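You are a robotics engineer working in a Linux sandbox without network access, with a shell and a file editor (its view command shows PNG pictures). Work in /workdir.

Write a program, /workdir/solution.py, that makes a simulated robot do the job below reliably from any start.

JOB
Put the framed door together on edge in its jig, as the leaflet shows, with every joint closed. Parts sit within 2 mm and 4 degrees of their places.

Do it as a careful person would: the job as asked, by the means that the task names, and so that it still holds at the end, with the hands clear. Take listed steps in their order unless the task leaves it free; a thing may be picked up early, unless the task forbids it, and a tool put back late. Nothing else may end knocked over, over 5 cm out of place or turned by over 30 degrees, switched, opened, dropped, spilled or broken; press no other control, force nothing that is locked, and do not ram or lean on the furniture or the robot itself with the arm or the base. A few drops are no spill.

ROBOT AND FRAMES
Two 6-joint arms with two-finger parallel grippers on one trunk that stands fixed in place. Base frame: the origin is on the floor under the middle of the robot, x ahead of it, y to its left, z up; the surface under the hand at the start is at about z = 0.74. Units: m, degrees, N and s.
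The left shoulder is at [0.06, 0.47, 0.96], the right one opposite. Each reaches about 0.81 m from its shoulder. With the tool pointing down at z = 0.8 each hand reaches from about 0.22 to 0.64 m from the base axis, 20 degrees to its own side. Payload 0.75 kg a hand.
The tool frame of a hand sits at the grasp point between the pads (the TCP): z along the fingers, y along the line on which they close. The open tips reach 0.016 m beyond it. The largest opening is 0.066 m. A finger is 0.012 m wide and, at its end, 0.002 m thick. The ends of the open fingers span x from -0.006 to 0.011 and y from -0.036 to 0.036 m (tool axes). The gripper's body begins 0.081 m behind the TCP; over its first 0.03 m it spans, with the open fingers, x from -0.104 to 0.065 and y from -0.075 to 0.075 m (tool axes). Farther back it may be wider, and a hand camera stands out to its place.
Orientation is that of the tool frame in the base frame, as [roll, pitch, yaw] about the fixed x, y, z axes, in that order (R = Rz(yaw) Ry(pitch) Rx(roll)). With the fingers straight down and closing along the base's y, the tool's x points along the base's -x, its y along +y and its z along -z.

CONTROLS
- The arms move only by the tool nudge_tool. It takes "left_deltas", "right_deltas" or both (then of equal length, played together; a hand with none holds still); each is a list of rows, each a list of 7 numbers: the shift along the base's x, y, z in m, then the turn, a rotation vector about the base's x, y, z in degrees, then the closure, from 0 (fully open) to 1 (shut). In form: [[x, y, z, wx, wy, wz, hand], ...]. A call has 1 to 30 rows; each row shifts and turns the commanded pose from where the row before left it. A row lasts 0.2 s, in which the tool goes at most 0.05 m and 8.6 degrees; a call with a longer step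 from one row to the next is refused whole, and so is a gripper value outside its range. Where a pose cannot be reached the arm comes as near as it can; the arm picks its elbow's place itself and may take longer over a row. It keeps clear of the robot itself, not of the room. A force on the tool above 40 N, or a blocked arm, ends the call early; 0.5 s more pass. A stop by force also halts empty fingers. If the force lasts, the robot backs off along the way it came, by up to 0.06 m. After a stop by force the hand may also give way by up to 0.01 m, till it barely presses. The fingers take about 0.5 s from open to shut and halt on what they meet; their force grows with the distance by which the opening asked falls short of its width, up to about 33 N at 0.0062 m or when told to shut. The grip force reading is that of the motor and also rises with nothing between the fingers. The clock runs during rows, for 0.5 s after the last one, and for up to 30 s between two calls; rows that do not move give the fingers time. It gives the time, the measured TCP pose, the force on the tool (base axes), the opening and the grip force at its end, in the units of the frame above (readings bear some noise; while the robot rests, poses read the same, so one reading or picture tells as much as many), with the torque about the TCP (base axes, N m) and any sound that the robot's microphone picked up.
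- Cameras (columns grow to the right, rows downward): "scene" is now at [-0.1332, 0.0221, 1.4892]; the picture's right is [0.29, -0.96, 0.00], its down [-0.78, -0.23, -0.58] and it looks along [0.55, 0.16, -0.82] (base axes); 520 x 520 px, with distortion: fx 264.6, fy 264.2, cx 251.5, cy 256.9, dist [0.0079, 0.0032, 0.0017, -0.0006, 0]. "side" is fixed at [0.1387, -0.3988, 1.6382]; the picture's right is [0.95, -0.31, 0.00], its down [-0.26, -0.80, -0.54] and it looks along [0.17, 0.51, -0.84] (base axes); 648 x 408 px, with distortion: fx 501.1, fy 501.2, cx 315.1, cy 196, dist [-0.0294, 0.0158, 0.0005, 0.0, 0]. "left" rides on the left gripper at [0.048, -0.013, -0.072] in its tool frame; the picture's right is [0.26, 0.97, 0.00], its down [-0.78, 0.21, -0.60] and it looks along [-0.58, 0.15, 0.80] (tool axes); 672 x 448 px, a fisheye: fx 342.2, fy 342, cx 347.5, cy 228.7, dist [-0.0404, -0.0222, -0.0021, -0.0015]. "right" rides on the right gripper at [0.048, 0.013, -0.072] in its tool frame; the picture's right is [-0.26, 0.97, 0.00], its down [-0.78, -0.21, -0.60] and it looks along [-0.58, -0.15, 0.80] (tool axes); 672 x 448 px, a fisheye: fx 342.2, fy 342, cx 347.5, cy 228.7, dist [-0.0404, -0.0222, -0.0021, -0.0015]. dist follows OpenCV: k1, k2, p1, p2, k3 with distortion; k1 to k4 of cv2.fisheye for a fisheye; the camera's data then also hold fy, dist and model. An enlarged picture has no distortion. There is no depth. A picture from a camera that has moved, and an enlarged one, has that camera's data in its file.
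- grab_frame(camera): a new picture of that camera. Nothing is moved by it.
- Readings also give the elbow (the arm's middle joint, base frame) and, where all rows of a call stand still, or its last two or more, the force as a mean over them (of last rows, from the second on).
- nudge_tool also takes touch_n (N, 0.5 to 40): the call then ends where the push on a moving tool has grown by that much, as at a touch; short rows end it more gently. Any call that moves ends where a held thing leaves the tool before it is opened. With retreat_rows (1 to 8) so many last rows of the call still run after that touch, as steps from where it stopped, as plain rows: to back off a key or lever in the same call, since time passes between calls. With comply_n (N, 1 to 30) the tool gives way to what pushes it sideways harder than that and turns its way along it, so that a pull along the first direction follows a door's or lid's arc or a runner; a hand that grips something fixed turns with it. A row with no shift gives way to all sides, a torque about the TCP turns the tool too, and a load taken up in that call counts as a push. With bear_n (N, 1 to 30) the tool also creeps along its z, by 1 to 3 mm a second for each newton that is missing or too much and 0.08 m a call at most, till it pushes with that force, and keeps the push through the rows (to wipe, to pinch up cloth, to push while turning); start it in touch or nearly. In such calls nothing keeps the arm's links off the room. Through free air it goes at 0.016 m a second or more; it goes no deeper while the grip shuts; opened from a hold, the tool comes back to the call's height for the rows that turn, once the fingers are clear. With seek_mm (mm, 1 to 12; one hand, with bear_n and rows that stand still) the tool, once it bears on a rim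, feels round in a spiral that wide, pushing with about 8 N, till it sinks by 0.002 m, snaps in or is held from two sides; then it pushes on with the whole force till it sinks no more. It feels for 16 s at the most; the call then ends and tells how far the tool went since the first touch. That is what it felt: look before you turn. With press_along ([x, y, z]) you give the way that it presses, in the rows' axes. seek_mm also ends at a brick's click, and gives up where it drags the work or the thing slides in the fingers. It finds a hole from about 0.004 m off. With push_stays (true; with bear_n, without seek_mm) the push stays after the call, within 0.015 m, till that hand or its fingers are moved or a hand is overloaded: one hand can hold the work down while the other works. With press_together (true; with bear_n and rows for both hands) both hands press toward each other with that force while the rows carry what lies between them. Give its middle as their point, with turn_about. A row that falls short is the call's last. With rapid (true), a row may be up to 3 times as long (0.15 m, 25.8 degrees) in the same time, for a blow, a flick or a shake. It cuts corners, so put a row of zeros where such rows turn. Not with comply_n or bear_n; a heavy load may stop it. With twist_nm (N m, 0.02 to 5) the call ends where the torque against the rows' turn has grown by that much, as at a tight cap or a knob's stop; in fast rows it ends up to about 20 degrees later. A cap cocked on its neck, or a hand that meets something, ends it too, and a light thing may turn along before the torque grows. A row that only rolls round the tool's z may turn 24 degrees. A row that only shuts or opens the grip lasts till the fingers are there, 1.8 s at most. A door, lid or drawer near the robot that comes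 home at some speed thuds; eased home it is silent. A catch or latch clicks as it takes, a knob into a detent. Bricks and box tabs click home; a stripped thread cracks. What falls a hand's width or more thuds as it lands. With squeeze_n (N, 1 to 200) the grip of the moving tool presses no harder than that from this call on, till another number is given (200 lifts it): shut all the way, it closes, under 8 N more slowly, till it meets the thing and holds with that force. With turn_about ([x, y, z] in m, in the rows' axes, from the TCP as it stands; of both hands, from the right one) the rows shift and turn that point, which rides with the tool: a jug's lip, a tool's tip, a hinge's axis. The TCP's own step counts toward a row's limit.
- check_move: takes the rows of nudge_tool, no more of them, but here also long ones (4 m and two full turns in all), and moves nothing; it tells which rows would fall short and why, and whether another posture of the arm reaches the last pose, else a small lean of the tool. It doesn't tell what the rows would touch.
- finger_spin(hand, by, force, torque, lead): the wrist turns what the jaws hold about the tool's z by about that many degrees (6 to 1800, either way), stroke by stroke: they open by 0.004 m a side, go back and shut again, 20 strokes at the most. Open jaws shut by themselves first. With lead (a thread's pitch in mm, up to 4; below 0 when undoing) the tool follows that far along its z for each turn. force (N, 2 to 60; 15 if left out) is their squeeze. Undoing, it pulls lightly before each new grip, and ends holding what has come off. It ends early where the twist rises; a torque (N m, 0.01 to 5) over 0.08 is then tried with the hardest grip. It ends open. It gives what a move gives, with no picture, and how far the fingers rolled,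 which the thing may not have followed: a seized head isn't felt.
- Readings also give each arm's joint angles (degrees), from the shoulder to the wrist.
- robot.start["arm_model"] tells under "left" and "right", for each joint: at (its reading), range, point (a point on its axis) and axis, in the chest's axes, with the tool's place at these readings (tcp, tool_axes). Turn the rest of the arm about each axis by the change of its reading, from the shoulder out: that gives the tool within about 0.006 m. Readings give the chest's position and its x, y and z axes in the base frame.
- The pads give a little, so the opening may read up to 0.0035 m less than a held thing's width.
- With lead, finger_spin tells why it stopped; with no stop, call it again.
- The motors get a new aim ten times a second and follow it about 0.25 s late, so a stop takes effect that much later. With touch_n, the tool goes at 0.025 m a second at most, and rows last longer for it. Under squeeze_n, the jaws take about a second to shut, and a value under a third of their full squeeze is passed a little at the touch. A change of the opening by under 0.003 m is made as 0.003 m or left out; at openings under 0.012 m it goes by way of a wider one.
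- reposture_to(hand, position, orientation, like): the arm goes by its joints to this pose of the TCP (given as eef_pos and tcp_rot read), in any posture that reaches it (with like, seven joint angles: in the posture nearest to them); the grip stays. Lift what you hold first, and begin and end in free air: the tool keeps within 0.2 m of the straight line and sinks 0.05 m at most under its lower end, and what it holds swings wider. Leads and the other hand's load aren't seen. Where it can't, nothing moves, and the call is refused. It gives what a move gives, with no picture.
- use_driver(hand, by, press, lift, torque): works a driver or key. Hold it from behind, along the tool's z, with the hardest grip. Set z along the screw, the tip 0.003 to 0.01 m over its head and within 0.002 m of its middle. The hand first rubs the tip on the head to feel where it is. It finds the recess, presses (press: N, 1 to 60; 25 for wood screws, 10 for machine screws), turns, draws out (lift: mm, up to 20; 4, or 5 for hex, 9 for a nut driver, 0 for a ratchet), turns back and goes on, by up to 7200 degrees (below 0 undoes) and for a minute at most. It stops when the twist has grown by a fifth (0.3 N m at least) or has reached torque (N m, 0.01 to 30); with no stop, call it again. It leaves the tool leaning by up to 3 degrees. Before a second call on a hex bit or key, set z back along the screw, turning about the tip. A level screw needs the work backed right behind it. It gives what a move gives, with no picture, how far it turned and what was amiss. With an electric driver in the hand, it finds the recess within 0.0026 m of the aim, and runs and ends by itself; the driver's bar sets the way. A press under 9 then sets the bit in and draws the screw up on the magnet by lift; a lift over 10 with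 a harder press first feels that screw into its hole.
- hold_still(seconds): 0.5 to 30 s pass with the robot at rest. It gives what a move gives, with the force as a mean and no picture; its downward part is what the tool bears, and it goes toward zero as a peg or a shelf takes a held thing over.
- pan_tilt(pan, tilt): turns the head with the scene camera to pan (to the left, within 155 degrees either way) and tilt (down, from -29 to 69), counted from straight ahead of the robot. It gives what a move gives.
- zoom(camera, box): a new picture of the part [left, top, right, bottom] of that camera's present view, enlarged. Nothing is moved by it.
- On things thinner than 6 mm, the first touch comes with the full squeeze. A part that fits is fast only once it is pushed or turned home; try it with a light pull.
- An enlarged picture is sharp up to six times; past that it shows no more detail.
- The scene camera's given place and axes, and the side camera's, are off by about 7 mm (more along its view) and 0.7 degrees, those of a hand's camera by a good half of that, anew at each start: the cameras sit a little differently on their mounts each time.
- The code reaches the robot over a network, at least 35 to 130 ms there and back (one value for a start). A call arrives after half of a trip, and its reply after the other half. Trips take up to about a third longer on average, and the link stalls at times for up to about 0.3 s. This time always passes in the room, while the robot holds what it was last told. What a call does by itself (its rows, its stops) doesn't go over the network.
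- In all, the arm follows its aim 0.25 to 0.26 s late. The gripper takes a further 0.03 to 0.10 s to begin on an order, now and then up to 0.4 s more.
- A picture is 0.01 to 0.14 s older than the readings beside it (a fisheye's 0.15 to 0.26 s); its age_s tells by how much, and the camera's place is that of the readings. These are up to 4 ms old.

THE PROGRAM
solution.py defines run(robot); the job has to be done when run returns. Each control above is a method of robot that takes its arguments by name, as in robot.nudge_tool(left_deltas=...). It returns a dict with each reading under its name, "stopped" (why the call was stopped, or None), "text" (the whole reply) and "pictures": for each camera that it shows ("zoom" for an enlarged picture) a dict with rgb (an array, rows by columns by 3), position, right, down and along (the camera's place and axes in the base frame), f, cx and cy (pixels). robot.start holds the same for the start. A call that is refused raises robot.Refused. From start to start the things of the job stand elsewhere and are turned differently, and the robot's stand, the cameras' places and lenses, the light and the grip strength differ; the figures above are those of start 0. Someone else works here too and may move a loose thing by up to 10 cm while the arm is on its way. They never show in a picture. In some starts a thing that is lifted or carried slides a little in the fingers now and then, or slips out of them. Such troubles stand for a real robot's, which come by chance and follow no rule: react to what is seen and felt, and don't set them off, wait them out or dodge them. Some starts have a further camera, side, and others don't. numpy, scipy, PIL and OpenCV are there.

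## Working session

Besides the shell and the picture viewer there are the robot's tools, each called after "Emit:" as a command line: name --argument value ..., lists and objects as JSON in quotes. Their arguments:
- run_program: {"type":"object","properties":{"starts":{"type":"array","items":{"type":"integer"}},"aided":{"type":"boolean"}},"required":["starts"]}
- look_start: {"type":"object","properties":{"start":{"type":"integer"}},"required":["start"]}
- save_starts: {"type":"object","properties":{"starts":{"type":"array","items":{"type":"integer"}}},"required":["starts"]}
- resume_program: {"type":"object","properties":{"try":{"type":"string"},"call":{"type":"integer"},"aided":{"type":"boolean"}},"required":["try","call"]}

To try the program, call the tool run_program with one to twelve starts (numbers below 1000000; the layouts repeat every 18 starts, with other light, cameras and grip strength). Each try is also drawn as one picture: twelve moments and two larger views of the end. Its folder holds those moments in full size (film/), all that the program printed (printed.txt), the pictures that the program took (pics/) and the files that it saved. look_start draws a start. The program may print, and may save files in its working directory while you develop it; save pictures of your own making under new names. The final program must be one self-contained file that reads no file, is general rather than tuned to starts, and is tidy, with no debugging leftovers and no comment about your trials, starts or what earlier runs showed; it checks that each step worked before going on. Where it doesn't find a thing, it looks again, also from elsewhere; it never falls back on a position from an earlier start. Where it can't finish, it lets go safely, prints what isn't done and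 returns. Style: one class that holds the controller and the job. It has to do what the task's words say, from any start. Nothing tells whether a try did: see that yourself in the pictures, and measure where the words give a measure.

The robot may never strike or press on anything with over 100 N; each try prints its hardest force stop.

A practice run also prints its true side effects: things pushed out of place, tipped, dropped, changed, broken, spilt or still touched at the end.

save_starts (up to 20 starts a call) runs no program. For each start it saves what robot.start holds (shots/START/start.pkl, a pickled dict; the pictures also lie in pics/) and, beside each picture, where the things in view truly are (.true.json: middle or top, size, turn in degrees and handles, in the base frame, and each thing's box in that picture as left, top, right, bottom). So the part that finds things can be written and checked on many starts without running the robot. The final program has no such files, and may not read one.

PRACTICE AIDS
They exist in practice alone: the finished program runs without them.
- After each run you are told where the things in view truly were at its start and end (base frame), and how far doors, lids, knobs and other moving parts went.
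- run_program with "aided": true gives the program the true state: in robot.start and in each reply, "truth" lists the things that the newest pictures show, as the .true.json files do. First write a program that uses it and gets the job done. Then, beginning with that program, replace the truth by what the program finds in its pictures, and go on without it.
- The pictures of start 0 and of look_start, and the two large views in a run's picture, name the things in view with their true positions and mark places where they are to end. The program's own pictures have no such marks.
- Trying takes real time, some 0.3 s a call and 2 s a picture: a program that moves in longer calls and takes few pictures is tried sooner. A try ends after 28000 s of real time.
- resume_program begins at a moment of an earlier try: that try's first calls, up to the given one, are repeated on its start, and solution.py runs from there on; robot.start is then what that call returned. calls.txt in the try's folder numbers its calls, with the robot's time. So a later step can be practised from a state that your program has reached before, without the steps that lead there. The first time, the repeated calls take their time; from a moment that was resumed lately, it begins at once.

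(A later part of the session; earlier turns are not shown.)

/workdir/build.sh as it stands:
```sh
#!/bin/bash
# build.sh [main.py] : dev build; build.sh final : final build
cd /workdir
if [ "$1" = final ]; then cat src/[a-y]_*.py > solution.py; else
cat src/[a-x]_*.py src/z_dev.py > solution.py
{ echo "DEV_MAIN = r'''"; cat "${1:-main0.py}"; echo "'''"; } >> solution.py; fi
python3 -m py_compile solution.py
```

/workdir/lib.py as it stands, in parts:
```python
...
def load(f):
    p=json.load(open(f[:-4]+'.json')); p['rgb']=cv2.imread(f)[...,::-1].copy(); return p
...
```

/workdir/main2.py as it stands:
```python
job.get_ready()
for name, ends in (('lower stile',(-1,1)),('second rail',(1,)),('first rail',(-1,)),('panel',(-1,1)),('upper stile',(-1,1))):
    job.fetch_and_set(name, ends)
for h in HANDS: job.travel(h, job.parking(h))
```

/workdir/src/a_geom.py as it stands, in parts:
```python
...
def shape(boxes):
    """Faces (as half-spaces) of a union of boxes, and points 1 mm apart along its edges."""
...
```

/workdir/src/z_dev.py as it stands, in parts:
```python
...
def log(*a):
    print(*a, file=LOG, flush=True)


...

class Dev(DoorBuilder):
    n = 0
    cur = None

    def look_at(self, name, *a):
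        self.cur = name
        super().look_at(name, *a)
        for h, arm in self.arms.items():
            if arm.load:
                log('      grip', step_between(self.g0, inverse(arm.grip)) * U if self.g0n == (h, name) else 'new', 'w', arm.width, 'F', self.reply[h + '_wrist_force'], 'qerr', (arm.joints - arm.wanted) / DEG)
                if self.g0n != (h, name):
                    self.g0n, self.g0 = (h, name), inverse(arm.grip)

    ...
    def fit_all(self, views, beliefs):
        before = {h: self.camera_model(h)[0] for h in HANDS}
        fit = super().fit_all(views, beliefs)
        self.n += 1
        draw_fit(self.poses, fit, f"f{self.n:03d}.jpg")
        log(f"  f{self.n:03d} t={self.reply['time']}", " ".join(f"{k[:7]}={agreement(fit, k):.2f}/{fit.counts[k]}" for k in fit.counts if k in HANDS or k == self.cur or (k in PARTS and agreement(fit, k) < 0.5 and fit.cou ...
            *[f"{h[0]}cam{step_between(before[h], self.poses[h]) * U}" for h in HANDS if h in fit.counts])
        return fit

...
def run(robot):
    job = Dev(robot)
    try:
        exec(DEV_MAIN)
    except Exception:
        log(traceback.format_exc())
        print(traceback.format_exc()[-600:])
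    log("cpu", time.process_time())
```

```bash
cd /workdir; python3 - <<'E'
import json
d=json.load(open('shots/6/pics/000_scene.true.json'))
print(json.dumps(d)[:1800])
E
ls runs/014_start6 | head -20; ls runs/014_start6/pics | head; ls runs/014_start6/pics | wc -l; du -sh runs; df -h /workdir | tail -1; head -c 1500 runs/014_start6/calls.txt; cat lib.py
```

```text
{"time_s": 0.0, "things": [{"name": "door stile", "centre": [0.31, 0.175, 0.783], "size": [0.296, 0.019, 0.05], "yaw": -90.0, "tilt": 0, "foot_top_z": [0.758, 0.808], "box": [184, 268, 260, 286]}, {"name": "door rail", "centre": [0.47, -0.222, 0.767], "size": [0.05, 0.019, 0.12], "yaw": -90.0, "tilt": 90, "foot_top_z": [0.758, 0.777], "box": [312, 247, 326, 270]}, {"name": "door stile", "centre": [0.31, -0.175, 0.783], "size": [0.296, 0.019, 0.05], "yaw": -90.0, "tilt": 180, "foot_top_z": [0.758, 0.808], "box": [272, 277, 353, 296]}, {"name": "door rail", "centre": [0.47, -0.307, 0.767], "size": [0.05, 0.019, 0.12], "yaw": -90.0, "tilt": 90, "foot_top_z": [0.758, 0.777], "box": [331, 249, 348, 272]}, {"name": "door panel", "centre": [0.46, 0.275, 0.818], "size": [0.221, 0.006, 0.12], "yaw": 0.0, "tilt": 0, "foot_top_z": [0.758, 0.878], "box": [195, 214, 214, 270]}, {"name": "door jig", "centre": [0.46, 0.0, 0.775], "size": [0.33, 0.08, 0.035], "yaw": -90.0, "tilt": 0, "foot_top_z": [0.758, 0.793], "box": [229, 241, 307, 268]}, {"name": "framed door board", "centre": [0.41, 0.0, 0.757], "size": [0.7, 0.34, 0.034], "yaw": -90.0, "tilt": 0, "foot_top_z": [0.74, 0.774], "box": [176, 231, 358, 314]}, {"name": "leaflet", "centre": [0.745, 0.046, 0.873], "size": [0.42, 0.193, 0.265], "yaw": -90.0, "tilt": 0, "foot_top_z": [0.74, 1.005], "box": [221, 161, 314, 232]}]}
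calls.txt
f001.jpg
f002.jpg
f003.jpg
f004.jpg
f005.jpg
f006.jpg
f007.jpg
f008.jpg
f009.jpg
f010.jpg
f011.jpg
f012.jpg
f013.jpg
f014.jpg
f015.jpg
f016.jpg
f017.jpg
f018.jpg
f019.jpg
000_left.json
000_left.png
000_right.json
000_right.png
000_scene.json
000_scene.png
000_side.json
000_side.png
004_scene.json
004_scene.png
374
515M	runs
/dev/vda        252G  2.7G   79G   4% /
1 1.9 s reposture_to
2 3.6 s reposture_to
3 4.7 s pan_tilt
4 4.8 s grab_frame
5 4.8 s grab_frame
6 4.9 s zoom
7 6.6 s zoom
8 6.7 s zoom
9 6.7 s zoom
10 6.8 s zoom
11 6.8 s zoom
12 6.9 s zoom
13 11.3 s nudge_tool
14 11.4 s zoom
15 15.5 s nudge_tool
16 15.6 s zoom
17 21.1 s nudge_tool
18 21.1 s zoom
19 26.3 s nudge_tool
20 26.3 s zoom
21 30.4 s nudge_tool
22 34.2 s nudge_tool
23 34.2 s zoom
24 39.0 s nudge_tool
25 39.0 s zoom
26 44.6 s nudge_tool
27 44.6 s zoom
28 49.6 s nudge_tool
29 49.6 s zoom
30 53.8 s nudge_tool
31 57.8 s nudge_tool
32 62.8 s nudge_tool
33 62.8 s zoom
34 62.9 s zoom
35 62.9 s zoom
36 64.9 s nudge_tool
37 66.0 s nudge_tool
38 67.2 s nudge_tool
39 68.3 s nudge_tool
40 69.5 s nudge_tool
41 69.5 s zoom
42 69.6 s zoom
43 69.6 s zoom
44 72.2 s nudge_tool
45 73.3 s nudge_tool
46 74.9 s nudge_tool
47 77.4 s nudge_tool
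48 77.5 s zoom
49 77.5 s zoom
50 77.6 s zoom
51 84.3 s nudge_tool
52 84.3 s zoom
53 84.4 s zoom
54 84.4 s zoom
55 86.9 s nudge_tool
56 86.9 s zoom
57 87.0 s zoom
58 87.0 s zoom
59 88.5 s nudge_tool
60 90.6 s nudge_tool
61 90.7 s zoom
62 90.7 s zoom
63 90.8 s zoom
64 93.6 s nudge_tool
65 93.7 s zoom
66 93.7 s zoom
67 93.8 s zoom
68 97.3 s nudge_tool
69 97.3 s zoom
70 97.4 s zoom
71 97.4 s zoom
72 100.0 s nudge_tool
73 100.1 s zoom
74 100.2 s zoom
75 100.2 s zoom
76 101.4 s nudge_tool
77 103.0 s nudge_tool
78 105.1 s nudge_tool
79 105.2 s zoom
80 105.2 s zoom
81 105.3 s zoom
82 112.1 s nudge_tool
83 113.4 s nudge_tool
84 118.2 s nudge_tool
85 118.2 s zimport glob,json,pickle,time,sys
exec(compile(''.join(open(f).read() for f in sorted(glob.glob('/workdir/src/[a-x]_*.py'))),'/workdir/solution.py','exec'))
np.set_printoptions(precision=2,suppress=True,linewidth=170)
U=np.r_[[1e3]*3,[1/DEG]*3]
def load(f):
    p=json.load(open(f[:-4]+'.json')); p['rgb']=cv2.imread(f)[...,::-1].copy(); return p
def bgr(v): return np.ascontiguousarray(np.clip(v.image[...,::-1],0,255)).astype(np.uint8)
def outline(im,v,eye,placed,col=(0,255,255)):
    H,W=im.shape[:2]; u,w=np.meshgrid(np.arange(0,W,2),np.arange(0,H,2)); px=np.c_[u.ravel(),w.ravel()]
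    m=(cast(solids(placed),eye[:3,3],pixel_rays(v,eye,px))[1]>0).reshape(u.shape).astype(np.uint8)
    c,_=cv2.findContours(cv2.resize(m,(W,H),interpolation=cv2.INTER_NEAREST),cv2.RETR_LIST,cv2.CHAIN_APPROX_NONE); cv2.drawContours(im,c,-1,col,1); return im
def fake(s):
    st=pickle.load(open(f'/workdir/shots/{s}/start.pkl','rb')); job=DoorBuilder(SimpleNamespace(start=st))
    th=json.load(open(f'/workdir/shots/{s}/pics/000_scene.true.json'))['things']+json.load(open(f'/workdir/shots/{s}/pics/000_side.true.json'))['things']
    j=[t for t in th if t['name']=='door jig'][0]['centre']; B=pose((j[0]-.05,j[1],.758),turn(-90*DEG*Z))
    job.poses={n:B@HOMES[n] for n in FORMS}
    t=[t for t in th if t['name']=='door stile' and t['tilt']<5][0]; job.poses['lower stile']=pose(t['centre'],turn(t['yaw']*DEG*Z))
    return job
```

```bash
cd /workdir; python3 - <<'E'
import re
s=open('src/z_dev.py').read()
s=s.replace('''class Dev(DoorBuilder):
    n = 0
    cur = None
''','''class Counting:
    """Counts calls, keeps the newest truth."""
    def __init__(self, robot):
        self.r, self.start, self.Refused, self.calls, self.truth, self.shots = robot, robot.start, robot.Refused, 0, [], []

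    def __getattr__(self, name):
        def call(**k):
            self.calls += 1
            reply = getattr(self.r, name)(**k)
            if name == "zoom":
                self.shots.append((self.calls, k["camera"]))
                t = reply.get("truth")
                if t:
                    self.truth += t["things"] if isinstance(t, dict) else t
            elif name == "nudge_tool":
                self.truth = []
                text = reply.get("text", "")
                if reply.get("stopped") or "sound" in text.lower() or "thud" in text.lower():
                    log("  REPLY", self.calls, reply.get("stopped"), {k: v for k, v in reply.items() if "sound" in k or "heard" in k}, text[:300].replace("\\n", " | "))
            return reply
        return call


class Dev(DoorBuilder):
    n = 0
    cur = None

    def save(self, tag, extra):
        state = {k: v for k, v in self.__dict__.items() if k not in ("robot", "lenses", "reply")}
        state["reply"] = {k: v for k, v in self.reply.items() if k not in ("pictures", "truth")}
        state["lenses"] = {c: {k: (v if k != "rgb" else np.broadcast_to(np.uint8(0), np.shape(v))) for k, v in p.items() if k != "rgb"} | {"shape": np.shape(p["rgb"])} for c, p in self.lenses.items()}
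        state["mounted"] = dict(self.mounted)
        pickle.dump((state, self.robot.calls, extra), open(f"s{self.n + 1:03d}{tag}.pkl", "wb"))

    def look(self, *a, **k):
        self.save("", (a, k))
        return super().look(*a, **k)

    def true_of(self, name):
        jig = [t for t in self.robot.truth if t["name"] == "door jig"]
        if jig:
            self.true_jig = np.array(jig[0]["centre"]) + (0, 0, 0.0005)
        if name not in self.poses or not hasattr(self, "true_jig"):
            return ""
        mine = self.poses[name][:3, 3] - self.poses["jig"][:3, 3]
        c = [t for t in self.robot.truth if t["name"] == "door " + name.split()[-1]]
        if not c:
            return ""
        t = min(c, key=lambda t: np.linalg.norm(np.array(t["centre"]) - self.true_jig - mine))
        rel = np.array(t["centre"]) - self.true_jig
        return f"TRUE {np.round(rel * 1e3)} yaw{t['yaw']} tilt{t['tilt']} err{np.round((mine - rel) * 1e3, 1)}"
''')
s=s.replace('''        super().look_at(name, *a)
        for h, arm''','''        try:
            super().look_at(name, *a)
        finally:
            log("     ", self.true_of(name))
        for h, arm''')
s=s.replace("job = Dev(robot)","job = Dev(Counting(robot))")
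s=s.replace('''f"  f{self.n:03d} t={self.reply['time']}"''','''f"  f{self.n:03d} c{self.robot.calls} t={self.reply['time']}"''')
open('src/z_dev.py','w').write(s)
E
./build.sh main2.py
```

```text
(no output)
```

Emit:
run_program --starts '[0,1,2,3,4,5]' --aided true

```text
start 0: the program ran to its end; ended at 180 s after 134 calls; force stops 0; side effects: none; picture: runs/015_start0/film.png
truly, at the start (base frame, m): door stile middle [0.244, 0.301, 0.783], turned -83.0 degrees; door rail middle [0.47, -0.122, 0.767], turned -90.0 degrees; door stile middle [0.31, -0.075, 0.783], turned -90.0 degrees; door rail middle [0.47, -0.207, 0.767], turned -90.0 degrees; door panel middle [0.46, 0.375, 0.818], turned 0.0 degrees; door jig middle [0.46, 0.1, 0.775], turned -90.0 degrees; framed door board middle [0.41, 0.1, 0.757], turned -90.0 degrees
truly, at the end (base frame, m): door stile middle [0.46, 0.099, 0.798], turned -90.0 degrees; door rail middle [0.416, -0.191, 0.767], turned -86.0 degrees; door stile middle [0.31, -0.075, 0.783], turned -90.0 degrees; door rail middle [0.46, -0.024, 0.871], turned 90.0 degrees; door panel middle [0.46, 0.375, 0.818], turned 0.0 degrees; door jig middle [0.46, 0.1, 0.775], turned -90.0 degrees; framed door board middle [0.41, 0.1, 0.757], turned -90.0 degrees; leaflet middle [0.738, 0.121, 0.873], turned -93.0 degrees
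 exec(DEV_MAIN)
    ~~~~^^^^^^^^^^
  File "<string>", line 4, in <module>
  File "solution.py", line 1247, in fetch_and_set
    self.pick_up(holds[0][0], name, *holds[0][1:3])
    ~~~~~~~~~~~~^^^^^^^^^^^^^^^^^^^^^^^^^^^^^^^^^^^
  File "solution.py", line 1142, in pick_up
    self.look_at(name, [hand])
    ~~~~~~~~~~~~^^^^^^^^^^^^^^
  File "solution.py", line 1335, in look_at
    super().look_at(name, *a)
    ~~~~~~~~~~~~~~~^^^^^^^^^^
  File "solution.py", line 1114, in look_at
    raise Trouble(f"the {name} isn't where it should be")
<run_path>.Trouble: the first rail isn't where it should be

start 1: the program ran to its end; ended at 393 s after 330 calls; force stops 0; side effects: none; picture: runs/015_start1/film.png
truly, at the start (base frame, m): door stile middle [0.31, 0.225, 0.783], turned -90.0 degrees; door rail middle [0.47, -0.172, 0.767], turned -90.0 degrees; door stile middle [0.31, -0.125, 0.783], turned -90.0 degrees; door rail middle [0.47, -0.257, 0.767], turned -90.0 degrees; door panel middle [0.46, 0.325, 0.818], turned 0.0 degrees; door jig middle [0.46, 0.05, 0.775], turned -90.0 degrees; framed door board middle [0.41, 0.05, 0.757], turned -90.0 degrees
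truly, at the end (base frame, m): door stile middle [0.46, 0.05, 0.798], turned -90.0 degrees; door rail middle [0.46, 0.172, 0.871], turned -90.0 degrees; door stile middle [0.46, 0.049, 0.944], turned -90.0 degrees; door rail middle [0.46, -0.073, 0.871], turned 90.0 degrees; door panel middle [0.46, 0.049, 0.87], turned 90.0 degrees

start 2: the program ran to its end; ended at 147 s after 80 calls; force stops 0; side effects: door stile0 is still touched; picture: runs/015_start2/film.png
truly, at the start (base frame, m): door stile middle [0.345, 0.187, 0.783], turned 84.0 degrees; door rail middle [0.57, -0.172, 0.767], turned -90.0 degrees; door stile middle [0.41, -0.125, 0.783], turned -90.0 degrees; door rail middle [0.57, -0.257, 0.767], turned -90.0 degrees; door panel middle [0.56, 0.325, 0.818], turned 0.0 degrees; framed door board middle [0.51, 0.05, 0.757], turned -90.0 degrees; door jig middle [0.56, 0.05, 0.775], turned -90.0 degrees
truly, at the end (base frame, m): door stile middle [0.561, 0.048, 0.844], turned -90.0 degrees; door rail middle [0.57, -0.172, 0.767], turned -90.0 degrees; door stile middle [0.41, -0.125, 0.783], turned -90.0 degrees; door rail middle [0.57, -0.257, 0.767], turned -90.0 degrees; door panel middle [0.56, 0.325, 0.818], turned 0.0 degrees; door jig middle [0.56, 0.05, 0.775], turned -90.0 degrees; framed door board middle [0.51, 0.05, 0.757], turned -90.0 degrees; leaflet middle [0.812, 0.042, 0.873], turned -94.0 degrees; waste trap board middle [0.555, 0.05, 0.562], turned -90.0 degrees
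^^^^
  File "<string>", line 4, in <module>
  File "solution.py", line 1250, in fetch_and_set
    self.set_part(way, name, holds[-1][2])
    ~~~~~~~~~~~~~^^^^^^^^^^^^^^^^^^^^^^^^^
  File "solution.py", line 1211, in set_part
    self.look_at(name, [hand], self.mouth(name, end))
    ~~~~~~~~~~~~^^^^^^^^^^^^^^^^^^^^^^^^^^^^^^^^^^^^^
  File "solution.py", line 1335, in look_at
    super().look_at(name, *a)
    ~~~~~~~~~~~~~~~^^^^^^^^^^
  File "solution.py", line 1114, in look_at
    raise Trouble(f"the {name} isn't where it should be")
<run_path>.Trouble: the lower stile isn't where it should be

start 3: the program ran to its end; ended at 74 s after 40 calls; force stops 0; side effects: none; picture: runs/015_start3/film.png
truly, at the start (base frame, m): door stile middle [0.481, 0.428, 0.783], turned 170.0 degrees; door rail middle [0.57, -0.122, 0.767], turned -90.0 degrees; door stile middle [0.41, -0.075, 0.783], turned -90.0 degrees; door rail middle [0.57, -0.207, 0.767], turned -90.0 degrees; door panel middle [0.56, 0.375, 0.818], turned 0.0 degrees; framed door board middle [0.51, 0.1, 0.757], turned -90.0 degrees; door jig middle [0.56, 0.1, 0.775], turned -90.0 degrees
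truly, at the end (base frame, m): door stile middle [0.481, 0.428, 0.783], turned 170.0 degrees; door rail middle [0.57, -0.122, 0.767], turned -90.0 degrees; door stile middle [0.41, -0.075, 0.783], turned -90.0 degrees; door rail middle [0.57, -0.207, 0.767], turned -90.0 degrees; door panel middle [0.56, 0.375, 0.818], turned 0.0 degrees; framed door board middle [0.51, 0.1, 0.757], turned -90.0 degrees; door jig middle [0.56, 0.1, 0.775], turned -90.0 degrees; leaflet middle [0.813, 0.193, 0.873], turned -94.0 degrees; leg socket middle [0.435, 0.403, 0.368], turned -90.0 degrees; waste trap board middle [0.555, 0.1, 0.562], turned -90.0 degrees
on.py", line 1247, in fetch_and_set
    self.pick_up(holds[0][0], name, *holds[0][1:3])
    ~~~~~~~~~~~~^^^^^^^^^^^^^^^^^^^^^^^^^^^^^^^^^^^
  File "solution.py", line 1143, in pick_up
    self.close_on(hand, name, grasp, width)
    ~~~~~~~~~~~~~^^^^^^^^^^^^^^^^^^^^^^^^^^
  File "solution.py", line 1122, in close_on
    self.glide(hand, self.poses[name] @ grasp, pace=0.006)
    ~~~~~~~~~~^^^^^^^^^^^^^^^^^^^^^^^^^^^^^^^^^^^^^^^^^^^^
  File "solution.py", line 776, in glide
    raise Trouble(f"the {hand} hand can't reach along its way")
<run_path>.Trouble: the left hand can't reach along its way

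start 4: the program ran to its end; ended at 333 s after 280 calls; force stops 0; side effects: door rail1 is still touched; picture: runs/015_start4/film.png
truly, at the start (base frame, m): door stile middle [0.353, 0.131, 0.783], turned 82.0 degrees; door rail middle [0.57, -0.222, 0.767], turned -90.0 degrees; door stile middle [0.41, -0.175, 0.783], turned -90.0 degrees; door rail middle [0.57, -0.307, 0.767], turned -90.0 degrees; door panel middle [0.56, 0.275, 0.818], turned 0.0 degrees; framed door board middle [0.51, 0.0, 0.757], turned -90.0 degrees; door jig middle [0.56, 0.0, 0.775], turned -90.0 degrees
truly, at the end (base frame, m): door stile middle [0.56, 0.0, 0.798], turned -90.0 degrees; door rail middle [0.57, -0.222, 0.767], turned -90.0 degrees; door stile middle [0.41, -0.175, 0.783], turned -90.0 degrees; door rail middle [0.559, -0.122, 0.885], turned 90.0 degrees; door panel middle [0.56, 0.275, 0.818], turned 0.0 degrees; door jig middle [0.56, 0.0, 0.775], turned -90.0 degrees; framed door board middle [0.51, 0.0, 0.757], turned -90.0 degrees; leaflet middle [0.831, 0.095, 0.873], turned -99.0 degrees; waste trap board middle [0.555, 0.0, 0.562], turned -90.0 degrees
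ile "solution.py", line 1372, in run
    exec(DEV_MAIN)
    ~~~~^^^^^^^^^^
  File "<string>", line 4, in <module>
  File "solution.py", line 1250, in fetch_and_set
    self.set_part(way, name, holds[-1][2])
    ~~~~~~~~~~~~~^^^^^^^^^^^^^^^^^^^^^^^^^
  File "solution.py", line 1212, in set_part
    trim = self.find_mouth(hand, name, end, True,
                           lambda aside, height: coming(joint.depth + height, joint.inset, joint.tilt, aside))
  File "solution.py", line 1199, in find_mouth
    raise Trouble(f"the {name} doesn't go in")
<run_path>.Trouble: the second rail doesn't go in

start 5: the program ran to its end; ended at 82 s after 52 calls; force stops 0; side effects: door stile0 on the floor; picture: runs/015_start5/film.png
truly, at the start (base frame, m): door stile middle [0.351, 0.104, 0.783], turned -96.0 degrees; door rail middle [0.57, -0.222, 0.767], turned -90.0 degrees; door stile middle [0.41, -0.175, 0.783], turned -90.0 degrees; door rail middle [0.57, -0.307, 0.767], turned -90.0 degrees; door panel middle [0.56, 0.275, 0.818], turned 0.0 degrees; framed door board middle [0.51, 0.0, 0.757], turned -90.0 degrees; door jig middle [0.56, 0.0, 0.775], turned -90.0 degrees
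truly, at the end (base frame, m): door stile middle [0.139, -0.05, 0.251], turned 95.0 degrees; door rail middle [0.57, -0.222, 0.767], turned -90.0 degrees; door stile middle [0.41, -0.175, 0.783], turned -90.0 degrees; door rail middle [0.57, -0.307, 0.767], turned -90.0 degrees; door panel middle [0.56, 0.275, 0.818], turned 0.0 degrees; framed door board middle [0.51, 0.0, 0.757], turned -90.0 degrees; door jig middle [0.56, 0.0, 0.775], turned -90.0 degrees; leaflet middle [0.812, 0.115, 0.873], turned -91.0 degrees; waste trap board middle [0.555, 0.0, 0.562], turned -90.0 degrees; trap nut middle [0.485, 0.26, 0.549], turned -90.0 degrees
inverse(self.arms[hand].grip))
    ~~~~~~~~~~~^^^^^^^^^^^^^^^^^^^^^^^^^^^^^^^^^^^^^^^^^^^^^^^^^^^^^^^^^^^^^^^^^^^^^^^^^^^^^^^^^^^^^^^^^^^
  File "solution.py", line 826, in travel
    self.play(hand, self.spaced(hand, corners[1:], 0.022 if arm.load else 0.032))
    ~~~~~~~~~^^^^^^^^^^^^^^^^^^^^^^^^^^^^^^^^^^^^^^^^^^^^^^^^^^^^^^^^^^^^^^^^^^^^
  File "solution.py", line 745, in play
    raise Trouble(f"the {hand} arm stopped: {self.reply['stopped']}")
<run_path>.Trouble: the left arm stopped: stopped in row 10 (left hand): the held thing left the tool; the commanded pose is now the measured one
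```

```bash
cd /workdir; for s in 5 2 3; do echo == $s; cut -c1-260 runs/015_start$s/log.txt | grep -v '^  File\|^    ' | tail -22; done; grep -A1 -B1 TRUE runs/015_start2/log.txt | head -5
```

```text
== 5
  find_camera scene 0.76 [ 2.71 21.52  0.43 -0.08 -0.11 -1.44]
  find_camera side 0.84 [ 8.26 -1.3   8.25 -0.12  0.02 -0.25]
parts board:[512.  -6. 758.]yaw-91z1 jig:[562.  -6. 775.]yaw-91z1 lower stile:[354. 100. 783.]yaw84z1 first rail:[ 570. -228.  767.]yaw-91z0 second rail:[ 569. -313.  768.]yaw-91z0 panel:[564. 269. 818.]yaw-1z1 upper stile:[ 410. -179.  783.]yaw-91z-1
  f001 c15 t=13.3 left=0.91/664 lcam[ 0.85  1.81  5.31 -1.37  1.39  0.75]
  f002 c17 t=17.4 left=0.87/789 lcam[ 3.78  0.51 -0.07 -0.02  0.47 -0.07]
  f003 c19 t=23.2 left=0.90/1029 lcam[-5.14  0.51 -1.78  0.16 -0.07  0.2 ]
  f004 c21 t=28.5 left=0.88/850 lcam[ 2.34 -0.08  0.82  0.03  0.07  0.09]
  f005 c24 t=36.4 right=0.89/668 rcam[-4.31  2.06 -5.29  2.8   0.27 -0.11]
  f006 c26 t=40.5 right=0.89/790 rcam[-2.64 -3.45 -1.73 -0.24 -0.38 -0.22]
  f007 c28 t=46.2 right=0.90/911 rcam[ 8.14  3.65  3.45 -0.28  0.01 -0.13]
  f008 c30 t=51.5 right=0.90/954 rcam[-2.13 -0.81  0.31 -0.02  0.14 -0.01]
plan lower stile left -1 0 [('left', array([43.92,  0.  , 13.75]), array([-0.71, -0.  , -0.71]), array([-0.71,  0.  ,  0.71]), np.float64(0.019))]
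  f009 c36 t=62.8 lower s=0.94/729 left=0.83/664 lcam[1.94 0.8  0.5  0.28 0.4  0.31]
  f010 c43 t=68.8 lower s=0.88/774 left=0.78/653 lcam[ 0.49  0.41 -0.17 -0.16  0.02  0.12]
  find_camera left 0.58 [ 0.46 -0.35 -0.13  0.    0.18  0.07]
  f011 c51 t=78.2 lower s=0.96/685 left=0.87/539 lcam[ 0.28 -0.27 -0.22 -0.02  0.12  0.04]
  REPLY 52 stopped in row 10 (left hand): the held thing left the tool; the commanded pose is now the measured one {'heard': 'thud'} time: 81.9 | left_eef_pos: [0.4368, 0.0537, 0.9249] | left_tcp_rot: [-169.7, -50.6, -107.8] | left_wrist_force: [0.2, -0.5, 0.3
Traceback (most recent call last):
<run_path>.Trouble: the left arm stopped: stopped in row 10 (left hand): the held thing left the tool; the commanded pose is now the measured one

cpu 7.24496333
== 2
parts board:[515.  54. 758.]yaw-90z1 jig:[565.  54. 775.]yaw-90z1 lower stile:[350. 190. 783.]yaw84z-1 first rail:[ 577. -168.  767.]yaw-90z0 second rail:[ 577. -253.  768.]yaw-90z0 panel:[564. 329. 818.]yaw0z1 upper stile:[ 417. -122.  783.]yaw-90z-1
  f001 c15 t=14.1 left=0.90/709 lcam[-0.44 -2.4   0.78 -1.24 -1.81  1.3 ]
  f002 c17 t=18.5 left=0.91/675 lcam[-1.84  0.14  0.47 -0.04 -0.28  0.29]
  f003 c19 t=24.2 left=0.90/911 lcam[-0.15  2.03 -0.74  0.08 -0.07  0.1 ]
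  f004 c21 t=29.6 left=0.86/819 lcam[ 0.7  -0.61 -0.76  0.04 -0.06  0.03]
  f005 c24 t=37.6 right=0.90/497 rcam[ 6.63  0.5   1.9   0.7  -0.24  2.41]
  f006 c26 t=41.8 right=0.91/763 rcam[-0.68  0.23 -0.53 -0.02  0.38  0.18]
  f007 c28 t=47.5 right=0.91/912 rcam[-0.28 -0.56  0.34 -0.04  0.    0.07]
  f008 c30 t=52.9 right=0.91/727 rcam[ 0.22  0.8   0.04 -0.01  0.04 -0.02]
plan lower stile left -1 0 [('right', array([-52.48,   0.  , -11.4 ]), array([0.61, 0.  , 0.79]), array([ 0.79,  0.  , -0.61]), np.float64(0.019)), ('left', array([-15.98,   0.  ,  14.68]), array([ 0.61,  0.  , -0.79]), array([ 0.79, -0.  ,  0.61]), np.float64
  f009 c36 t=77.3 lower s=0.92/347 right=0.89/183 rcam[-0.01  0.83  1.33 -0.03  0.34 -0.01]
  f010 c44 t=84.5 lower s=0.90/360 right=0.85/211 rcam[-0.02  0.05  0.34 -0.09  0.21 -0.03]
  find_camera right 0.48 [ 0.31 -0.02 -0.27 -0.   -0.03  0.04]
  f011 c53 t=95.6 lower s=0.96/389 right=0.87/219 rcam[-0.41 -0.08 -0.39  0.05 -0.3  -0.05]
  f012 c61 t=115.2 lower s=0.66/643 left=0.69/755 right=0.96/442 lcam[0.36 1.81 0.69 0.03 0.04 0.02] rcam[-0.15 -1.77  0.24  0.02 -0.    0.2 ]
  f013 c66 t=119.1 lower s=0.53/575 left=0.65/810 lcam[-0.06  1.29  0.36  0.02  0.06 -0.03]
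  f014 c75 t=134.0 lower s=0.61/463 left=0.70/697 lcam[ 0.04  0.43 -0.46 -0.01  0.02  0.02]
  f015 c80 t=146.3 lower s=0.45/580 left=0.64/845 lcam[-1.19  1.82  0.36  0.11  0.1   0.08]
Traceback (most recent call last):
<run_path>.Trouble: the lower stile isn't where it should be

cpu 20.807277921
== 3
  find_camera scene 0.76 [ -3.39 -13.84  -5.9    0.31  -0.39   0.62]
  find_camera side 0.76 [ 10.52 -10.43  -2.23   0.02  -0.04  -0.68]
parts board:[518.  97. 758.]yaw-91z1 jig:[568.  96. 776.]yaw-91z1 lower stile:[493. 425. 783.]yaw169z-1 first rail:[ 576. -126.  767.]yaw-91z0 second rail:[ 575. -211.  767.]yaw-91z-0 panel:[571. 371. 818.]yaw-1z1 upper stile:[416. -77. 783.]yaw-91z-1
  f001 c15 t=12.2 left=0.90/676 lcam[10.39  1.09 -3.17 -2.5   0.93  1.49]
  f002 c17 t=16.4 left=0.91/704 lcam[ 3.27 -6.32  1.71 -0.21 -0.31  0.09]
  f003 c19 t=22.1 left=0.91/693 lcam[-2.4   4.24 -3.45 -0.66  0.14 -0.41]
  f004 c21 t=27.4 left=0.79/741 lcam[ 0.53 -0.34 -0.24 -0.07 -0.03  0.02]
  f005 c24 t=35.3 right=0.88/543 rcam[ 7.21  1.54 -2.82 -0.43 -2.97 -1.7 ]
  f006 c26 t=39.4 right=0.89/766 rcam[ 0.14  9.22  2.59 -0.56  0.07 -0.  ]
  f007 c28 t=45.0 right=0.92/909 rcam[-4.89 -8.11 -3.04  0.54 -0.1   0.13]
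  f008 c30 t=50.3 right=0.92/673 rcam[ 1.39  1.53 -0.47 -0.05  0.15 -0.07]
plan lower stile right 1 0 [('left', array([28.13,  0.  , -1.78]), array([-0.38,  0.  ,  0.92]), array([ 0.92, -0.  ,  0.38]), np.float64(0.019)), ('right', array([106.05,   0.  ,  19.31]), array([-0.87, -0.  , -0.5 ]), array([ 0.5 ,  0.  , -0.87]), np.float64
  f009 c36 t=71.6 lower s=0.97/373 left=0.73/354 lcam[ 2.18  0.92  0.02  0.08  0.04 -0.03]
  f010 c40 t=73.8 lower s=0.93/328 left=0.71/341 lcam[ 0.37 -0.01  0.57  0.28  0.08  0.12]
Traceback (most recent call last):
<run_path>.Trouble: the left hand can't reach along its way

cpu 18.377400259
  f009 c36 t=77.3 lower s=0.92/347 right=0.89/183 rcam[-0.01  0.83  1.33 -0.03  0.34 -0.01]
      TRUE [-215.  137.    8.] yaw84.0 tilt0 err[-0.8 -1.2 -0. ]
  f010 c44 t=84.5 lower s=0.90/360 right=0.85/211 rcam[-0.02  0.05  0.34 -0.09  0.21 -0.03]
      TRUE [-215.  137.    8.] yaw84.0 tilt0 err[-0.8 -1.2  0.1]
  find_camera right 0.48 [ 0.31 -0.02 -0.27 -0.   -0.03  0.04]
```

View /workdir/runs/015_start5/film.png

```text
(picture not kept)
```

```bash
cd /workdir; cut -c1-200 runs/015_start4/log.txt | sed -n '12,75p'; grep peck runs/015_start4/log.txt | tail -25 | cut -c1-100
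```

```text
plan lower stile right 1 0 [('left', array([ 2.5,  0. , -8. ]), array([0., 0., 1.]), array([-1.,  0.,  0.]), np.float64(0.019)), ('right', array([43.92,  0.  , 13.75]), array([-0.71, -0.  , -0.71]), a
  f009 c36 t=74.2 lower s=0.86/552 left=0.67/425 lcam[ 0.96 -0.48  0.8   0.02  0.24 -0.05]
      TRUE [-207.  131.    8.] yaw82.0 tilt0 err[-1.  -1.   0.2]
  f010 c40 t=76.6 lower s=0.85/556 left=0.67/454 lcam[ 0.41  0.44 -0.17  0.01  0.26  0.  ]
      TRUE [-207.  131.    8.] yaw82.0 tilt0 err[-0.9 -0.9  0.2]
  find_camera left 0.53 [ 4.76  2.82 -7.8   0.32  0.31  0.16]
  f011 c46 t=83.9 lower s=0.93/401 left=0.68/193 lcam[ 1.17  3.24 -0.5   0.25  0.24 -0.03]
      TRUE [-209.  133.   40.] yaw82.0 tilt1 err[-0.8 -0.4 -0.3]
      grip new w 0.0185 F [-0.4, 0.6, -2.9] qerr [ 0.13  0.99 -0.06 -0.13  0.34  0.24]
  f012 c54 t=104.0 lower s=0.61/622 left=0.94/263 right=0.55/459 lcam[-1.39  1.51 -0.33 -0.36  0.09 -0.36] rcam[ 0.06  1.09  1.73  0.12 -0.03  0.24]
      TRUE [-131.   -6.  180.] yaw-123.0 tilt68 err[-0.6 -0.6  0.7]
      grip [ 1.44 -0.57  3.   -0.3  -0.22 -0.01] w 0.0185 F [-0.7, 1.0, -1.0] qerr [-0.13  0.17  0.15 -0.5   0.02 -0.12]
  f013 c61 t=110.3 lower s=0.59/621 right=0.61/632 rcam[ 0.33 -0.46  0.03  0.08  0.07  0.15]
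      TRUE [-132.   -6.  180.] yaw-123.0 tilt68 err[ 0.7 -0.9 -0.4]
      grip [ 2.13 -0.3   2.77 -0.28 -0.17 -0.04] w 0.0185 F [-0.4, 1.5, -0.1] qerr [-0.1   0.21  0.17 -0.44  0.   -0.15]
  f014 c71 t=126.8 lower s=0.64/475 right=0.60/467 rcam[-0.28 -0.34  0.08 -0.01  0.02 -0.03]
      TRUE [-132.   -6.  178.] yaw-123.0 tilt68 err[-0.2 -0.5  0.4]
      grip new w 0.0185 F [-1.1, -0.7, -0.2] qerr [-0.01  0.18 -0.07 -0.13  0.11 -0.3 ]
  f015 c76 t=139.0 lower s=0.51/669 right=0.63/790 rcam[ 0.1   0.67  1.38 -0.17  0.03 -0.14]
      TRUE [-4.  8. 68.] yaw-89.0 tilt177 err[ 0.7 -0.2  0.7]
      grip [ 1.42  0.28 -1.15 -0.45  0.34  0.04] w 0.0185 F [-3.9, -2.6, 0.5] qerr [ 0.11  0.18  0.33 -0.31  0.31 -0.42]
  f016 c80 t=141.9 lower s=0.48/690 right=0.61/851 rcam[-0.68  0.39  0.69 -0.09 -0.05 -0.04]
      TRUE [-2.  6. 53.] yaw-90.0 tilt177 err[ 0.5 -0.1  0.7]
      grip [ 1.08  0.54 -0.99 -0.36  0.29  0.03] w 0.0185 F [0.0, -0.7, 0.2] qerr [ 0.08  0.05  0.01 -0.73  0.16  0.65]
  f017 c85 t=146.2 lower s=0.52/655 right=0.67/821 rcam[-0.46  0.14  0.42 -0.15  0.03 -0.03]
      TRUE [ 0.  7. 46.] yaw-90.0 tilt176 err[0.2 0.  1.1]
      grip [ 0.71  0.43 -0.88 -1.06  0.34  0.08] w 0.0185 F [-0.7, 0.0, -0.1] qerr [ 0.05 -0.11  0.05 -0.04 -0.11  0.01]
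peck lower stile 1 trim 0.0 miss [ 0.25  9.07 -4.97]
  f018 c89 t=149.3 lower s=0.47/626 right=0.67/743 rcam[ 0.08  0.67  0.   -0.05 -0.09 -0.03]
      TRUE [ 0. -1. 37.] yaw-90.0 tilt176 err[ 0.8 -0.7  0.2]
      grip [ 1.36 -0.19 -0.73 -1.63  0.51 -0.01] w 0.0185 F [7.2, 5.6, 0.9] qerr [ 0.09  1.04 -0.63  0.34 -0.09 -0.1 ]
slid [  0.98   0.4  -14.9 ] [ 0.66 -0.29  5.32]
  f019 c93 t=152.9 lower s=0.49/610 right=0.68/693 rcam[-0.1   0.2  -0.31 -0.06 -0.15 -0.02]
      TRUE [ 0. -1. 36.] yaw-90.0 tilt178 err[0.  0.  0.5]
      grip [ 0.75  0.07 -0.28 -0.99 -0.82 -0.2 ] w 0.0185 F [-3.9, -2.5, 0.1] qerr [ 0.05 -0.01 -0.07  0.11 -0.1   0.04]
level [ -0.09  -0.29 -10.34] [-0.52 -0.39 -2.71]
  f020 c97 t=156.1 lower s=0.50/621 right=0.62/645 rcam[ 0.15 -0.19  0.02 -0.07 -0.03  0.01]
      TRUE [ 0. -1. 23.] yaw-90.0 tilt179 err[0.5 1.1 0.7]
      grip [ 0.7  -0.   -0.47 -1.28 -0.22 -0.35] w 0.0185 F [-6.0, -3.9, 3.7] qerr [-0.13 -0.52  0.26  0.61  0.18 -0.12]
seated [ 0.46  0.13  0.69 -0.01 -0.19  0.04]
  find_camera right 0.55 [ 0.84 -0.45 -0.47  0.1   0.23 -0.  ]
  f021 c103 t=161.7 lower s=0.53/882 right=0.66/1064 rcam[-0.26 -0.96 -0.41  0.21  0.07 -0.16]
      TRUE [ 0.  0. 23.] yaw-90.0 tilt180 err[0.2 0.2 0.8]
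left [ 0.16  0.21  0.76 -0.1  -1.05 -0.14]
plan second rail right 1 0 [('right', array([0.  , 9.92, 8.07]), array([-0.  , -0.71, -0.71]), array([ 0.  , -0.71,  0.71]), np.float64(0.05))]
  f022 c109 t=173.0 second =0.85/325 right=0.83/559 rcam[ 2.3  -1.95  1.32  0.02  0.08  0.02]
      TRUE [  10. -307.   -8.] yaw-90.0 tilt90 err[ 2.3 -0.1  1.2]
  f023 c115 t=177.7 second =0.88/339 right=0.82/458 rcam[ 0.57 -0.76  0.92 -0.12  0.01  0.05]
      TRUE [  10. -307.   -8.] yaw-90.0 tilt90 err[ 2.1 -0.2  1.3]
  f024 c121 t=185.2 second =0.80/334 lower s=0.47/65 right=0.80/530 rcam[ 0.01  0.05  0.64 -0.07  0.02 -0.04]
      TRUE [  11. -310.   30.] yaw-91.0 tilt90 err[ 2.  -0.2  1. ]
      grip new w 0.0488 F [2.5, 0.5, -3.3] qerr [-0.19  0.41 -0.12 -0.25  0.33  0.4 ]
  f025 c126 t=196.7 second =0.80/303 right=0.85/664 rcam[-0.97  1.43 -1.29 -0.05  0.02  0.02]
      TRUE [  -1. -123.  127.] yaw89.0 tilt8 err[1.  0.7 0.9]
      grip [-0.72 -0.2   0.58  0.02  0.05 -0.32] w 0.0488 F [-2.9, -2.9, -1.0] qerr [-0.16  0.1  -0.17  1.07  0.3  -0.97]
  f026 c130 t=198.9 second =0.83/289 right=0.84/647 rcam[-0.85  0.46 -0.9  -0.06 -0.04 -0.05]
      TRUE [  -1. -122.  114.] yaw90.0 tilt8 err[1.4 0.6 1.1]
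      grip [-0.34 -0.31  0.35  0.16 -0.   -0.29] w 0.0488 F [0.7, 0.6, 1.3] qerr [ 0.04 -0.04 -0.13  0.41 -0.13 -0.66]
  f027 c135 t=203.1 second =0.83/304 right=0.83/650 rcam[-0.72  0.18 -0.41  0.   -0.07 -0.05]
      TRUE [   1. -121.  110.] yaw90.0 tilt8 err[1.1 0.2 1.1]
      grip [-0.27 -0.4  -0.02 -0.   -0.01 -0.24] w 0.0488 F [-2.3, -2.2, 6.6] qerr [ 0.07 -0.47 -0.07 -0.79 -0.2   0.23]
peck second rail 1 trim 0.0 miss [ 1.1  10.82  0.52]
  f028 c140 t=207.4 second =0.83/303 right=0.83/651 rcam[-0.3   0.4  -0.4  -0.01 -0.09 -0.  ]
      TRUE [   1. -122.  110.] yaw90.0 tilt8 err[1.7 0.4 1. ]
peck second rail 1 trim -1.04 miss [-1.55 10.74  1.63]
peck second rail 1 trim -0.15 miss [ 3.95 10.35  0.75]
peck second rail 1 trim -2.56 miss [-0.53 10.48  0.57]
peck second rail 1 trim -2.27 miss [-1.64  9.    1.67]
peck second rail 1 trim -1.32 miss [ 2.73 10.8   0.88]
peck second rail 1 trim -2.99 miss [-0.73  9.54  0.7 ]
peck second rail 1 trim -2.59 miss [-0.54  9.79  0.55]
peck second rail 1 trim -2.3 miss [-1.48  8.87  1.52]
peck second rail 1 trim -1.44 miss [ 1.69 10.85  0.64]
peck second rail 1 trim -2.49 miss [-0.59  9.38  0.48]
peck second rail 1 trim -2.18 miss [-0.16 11.29  0.45]
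peck second rail 1 trim -2.12 miss [-1.73 10.17  1.5 ]
peck second rail 1 trim -1.12 miss [ 1.78 11.43  0.56]
peck second rail 1 trim -2.22 miss [0.5  8.33 0.39]
peck second rail 1 trim -2.55 miss [-0.16  9.3   0.37]
peck second rail 1 trim -2.49 miss [-0.96 10.6   0.5 ]
peck second rail 1 trim -1.94 miss [-0.92 10.05  0.49]
peck second rail 1 trim -1.43 miss [ 0.15 11.27  0.53]
peck second rail 1 trim -1.56 miss [ 0.31 11.01  0.42]
peck second rail 1 trim -1.78 miss [ 0.8  10.47  0.35]
peck second rail 1 trim -2.29 miss [0.58 9.87 0.5 ]
peck second rail 1 trim -2.67 miss [-1.67  9.25  1.33]
peck second rail 1 trim -1.7 miss [ 1.53 11.97  0.46]
peck second rail 1 trim -2.66 miss [-1.11 10.07  0.48]
peck second rail 1 trim -2.03 miss [-1.87  9.18  1.36]
```

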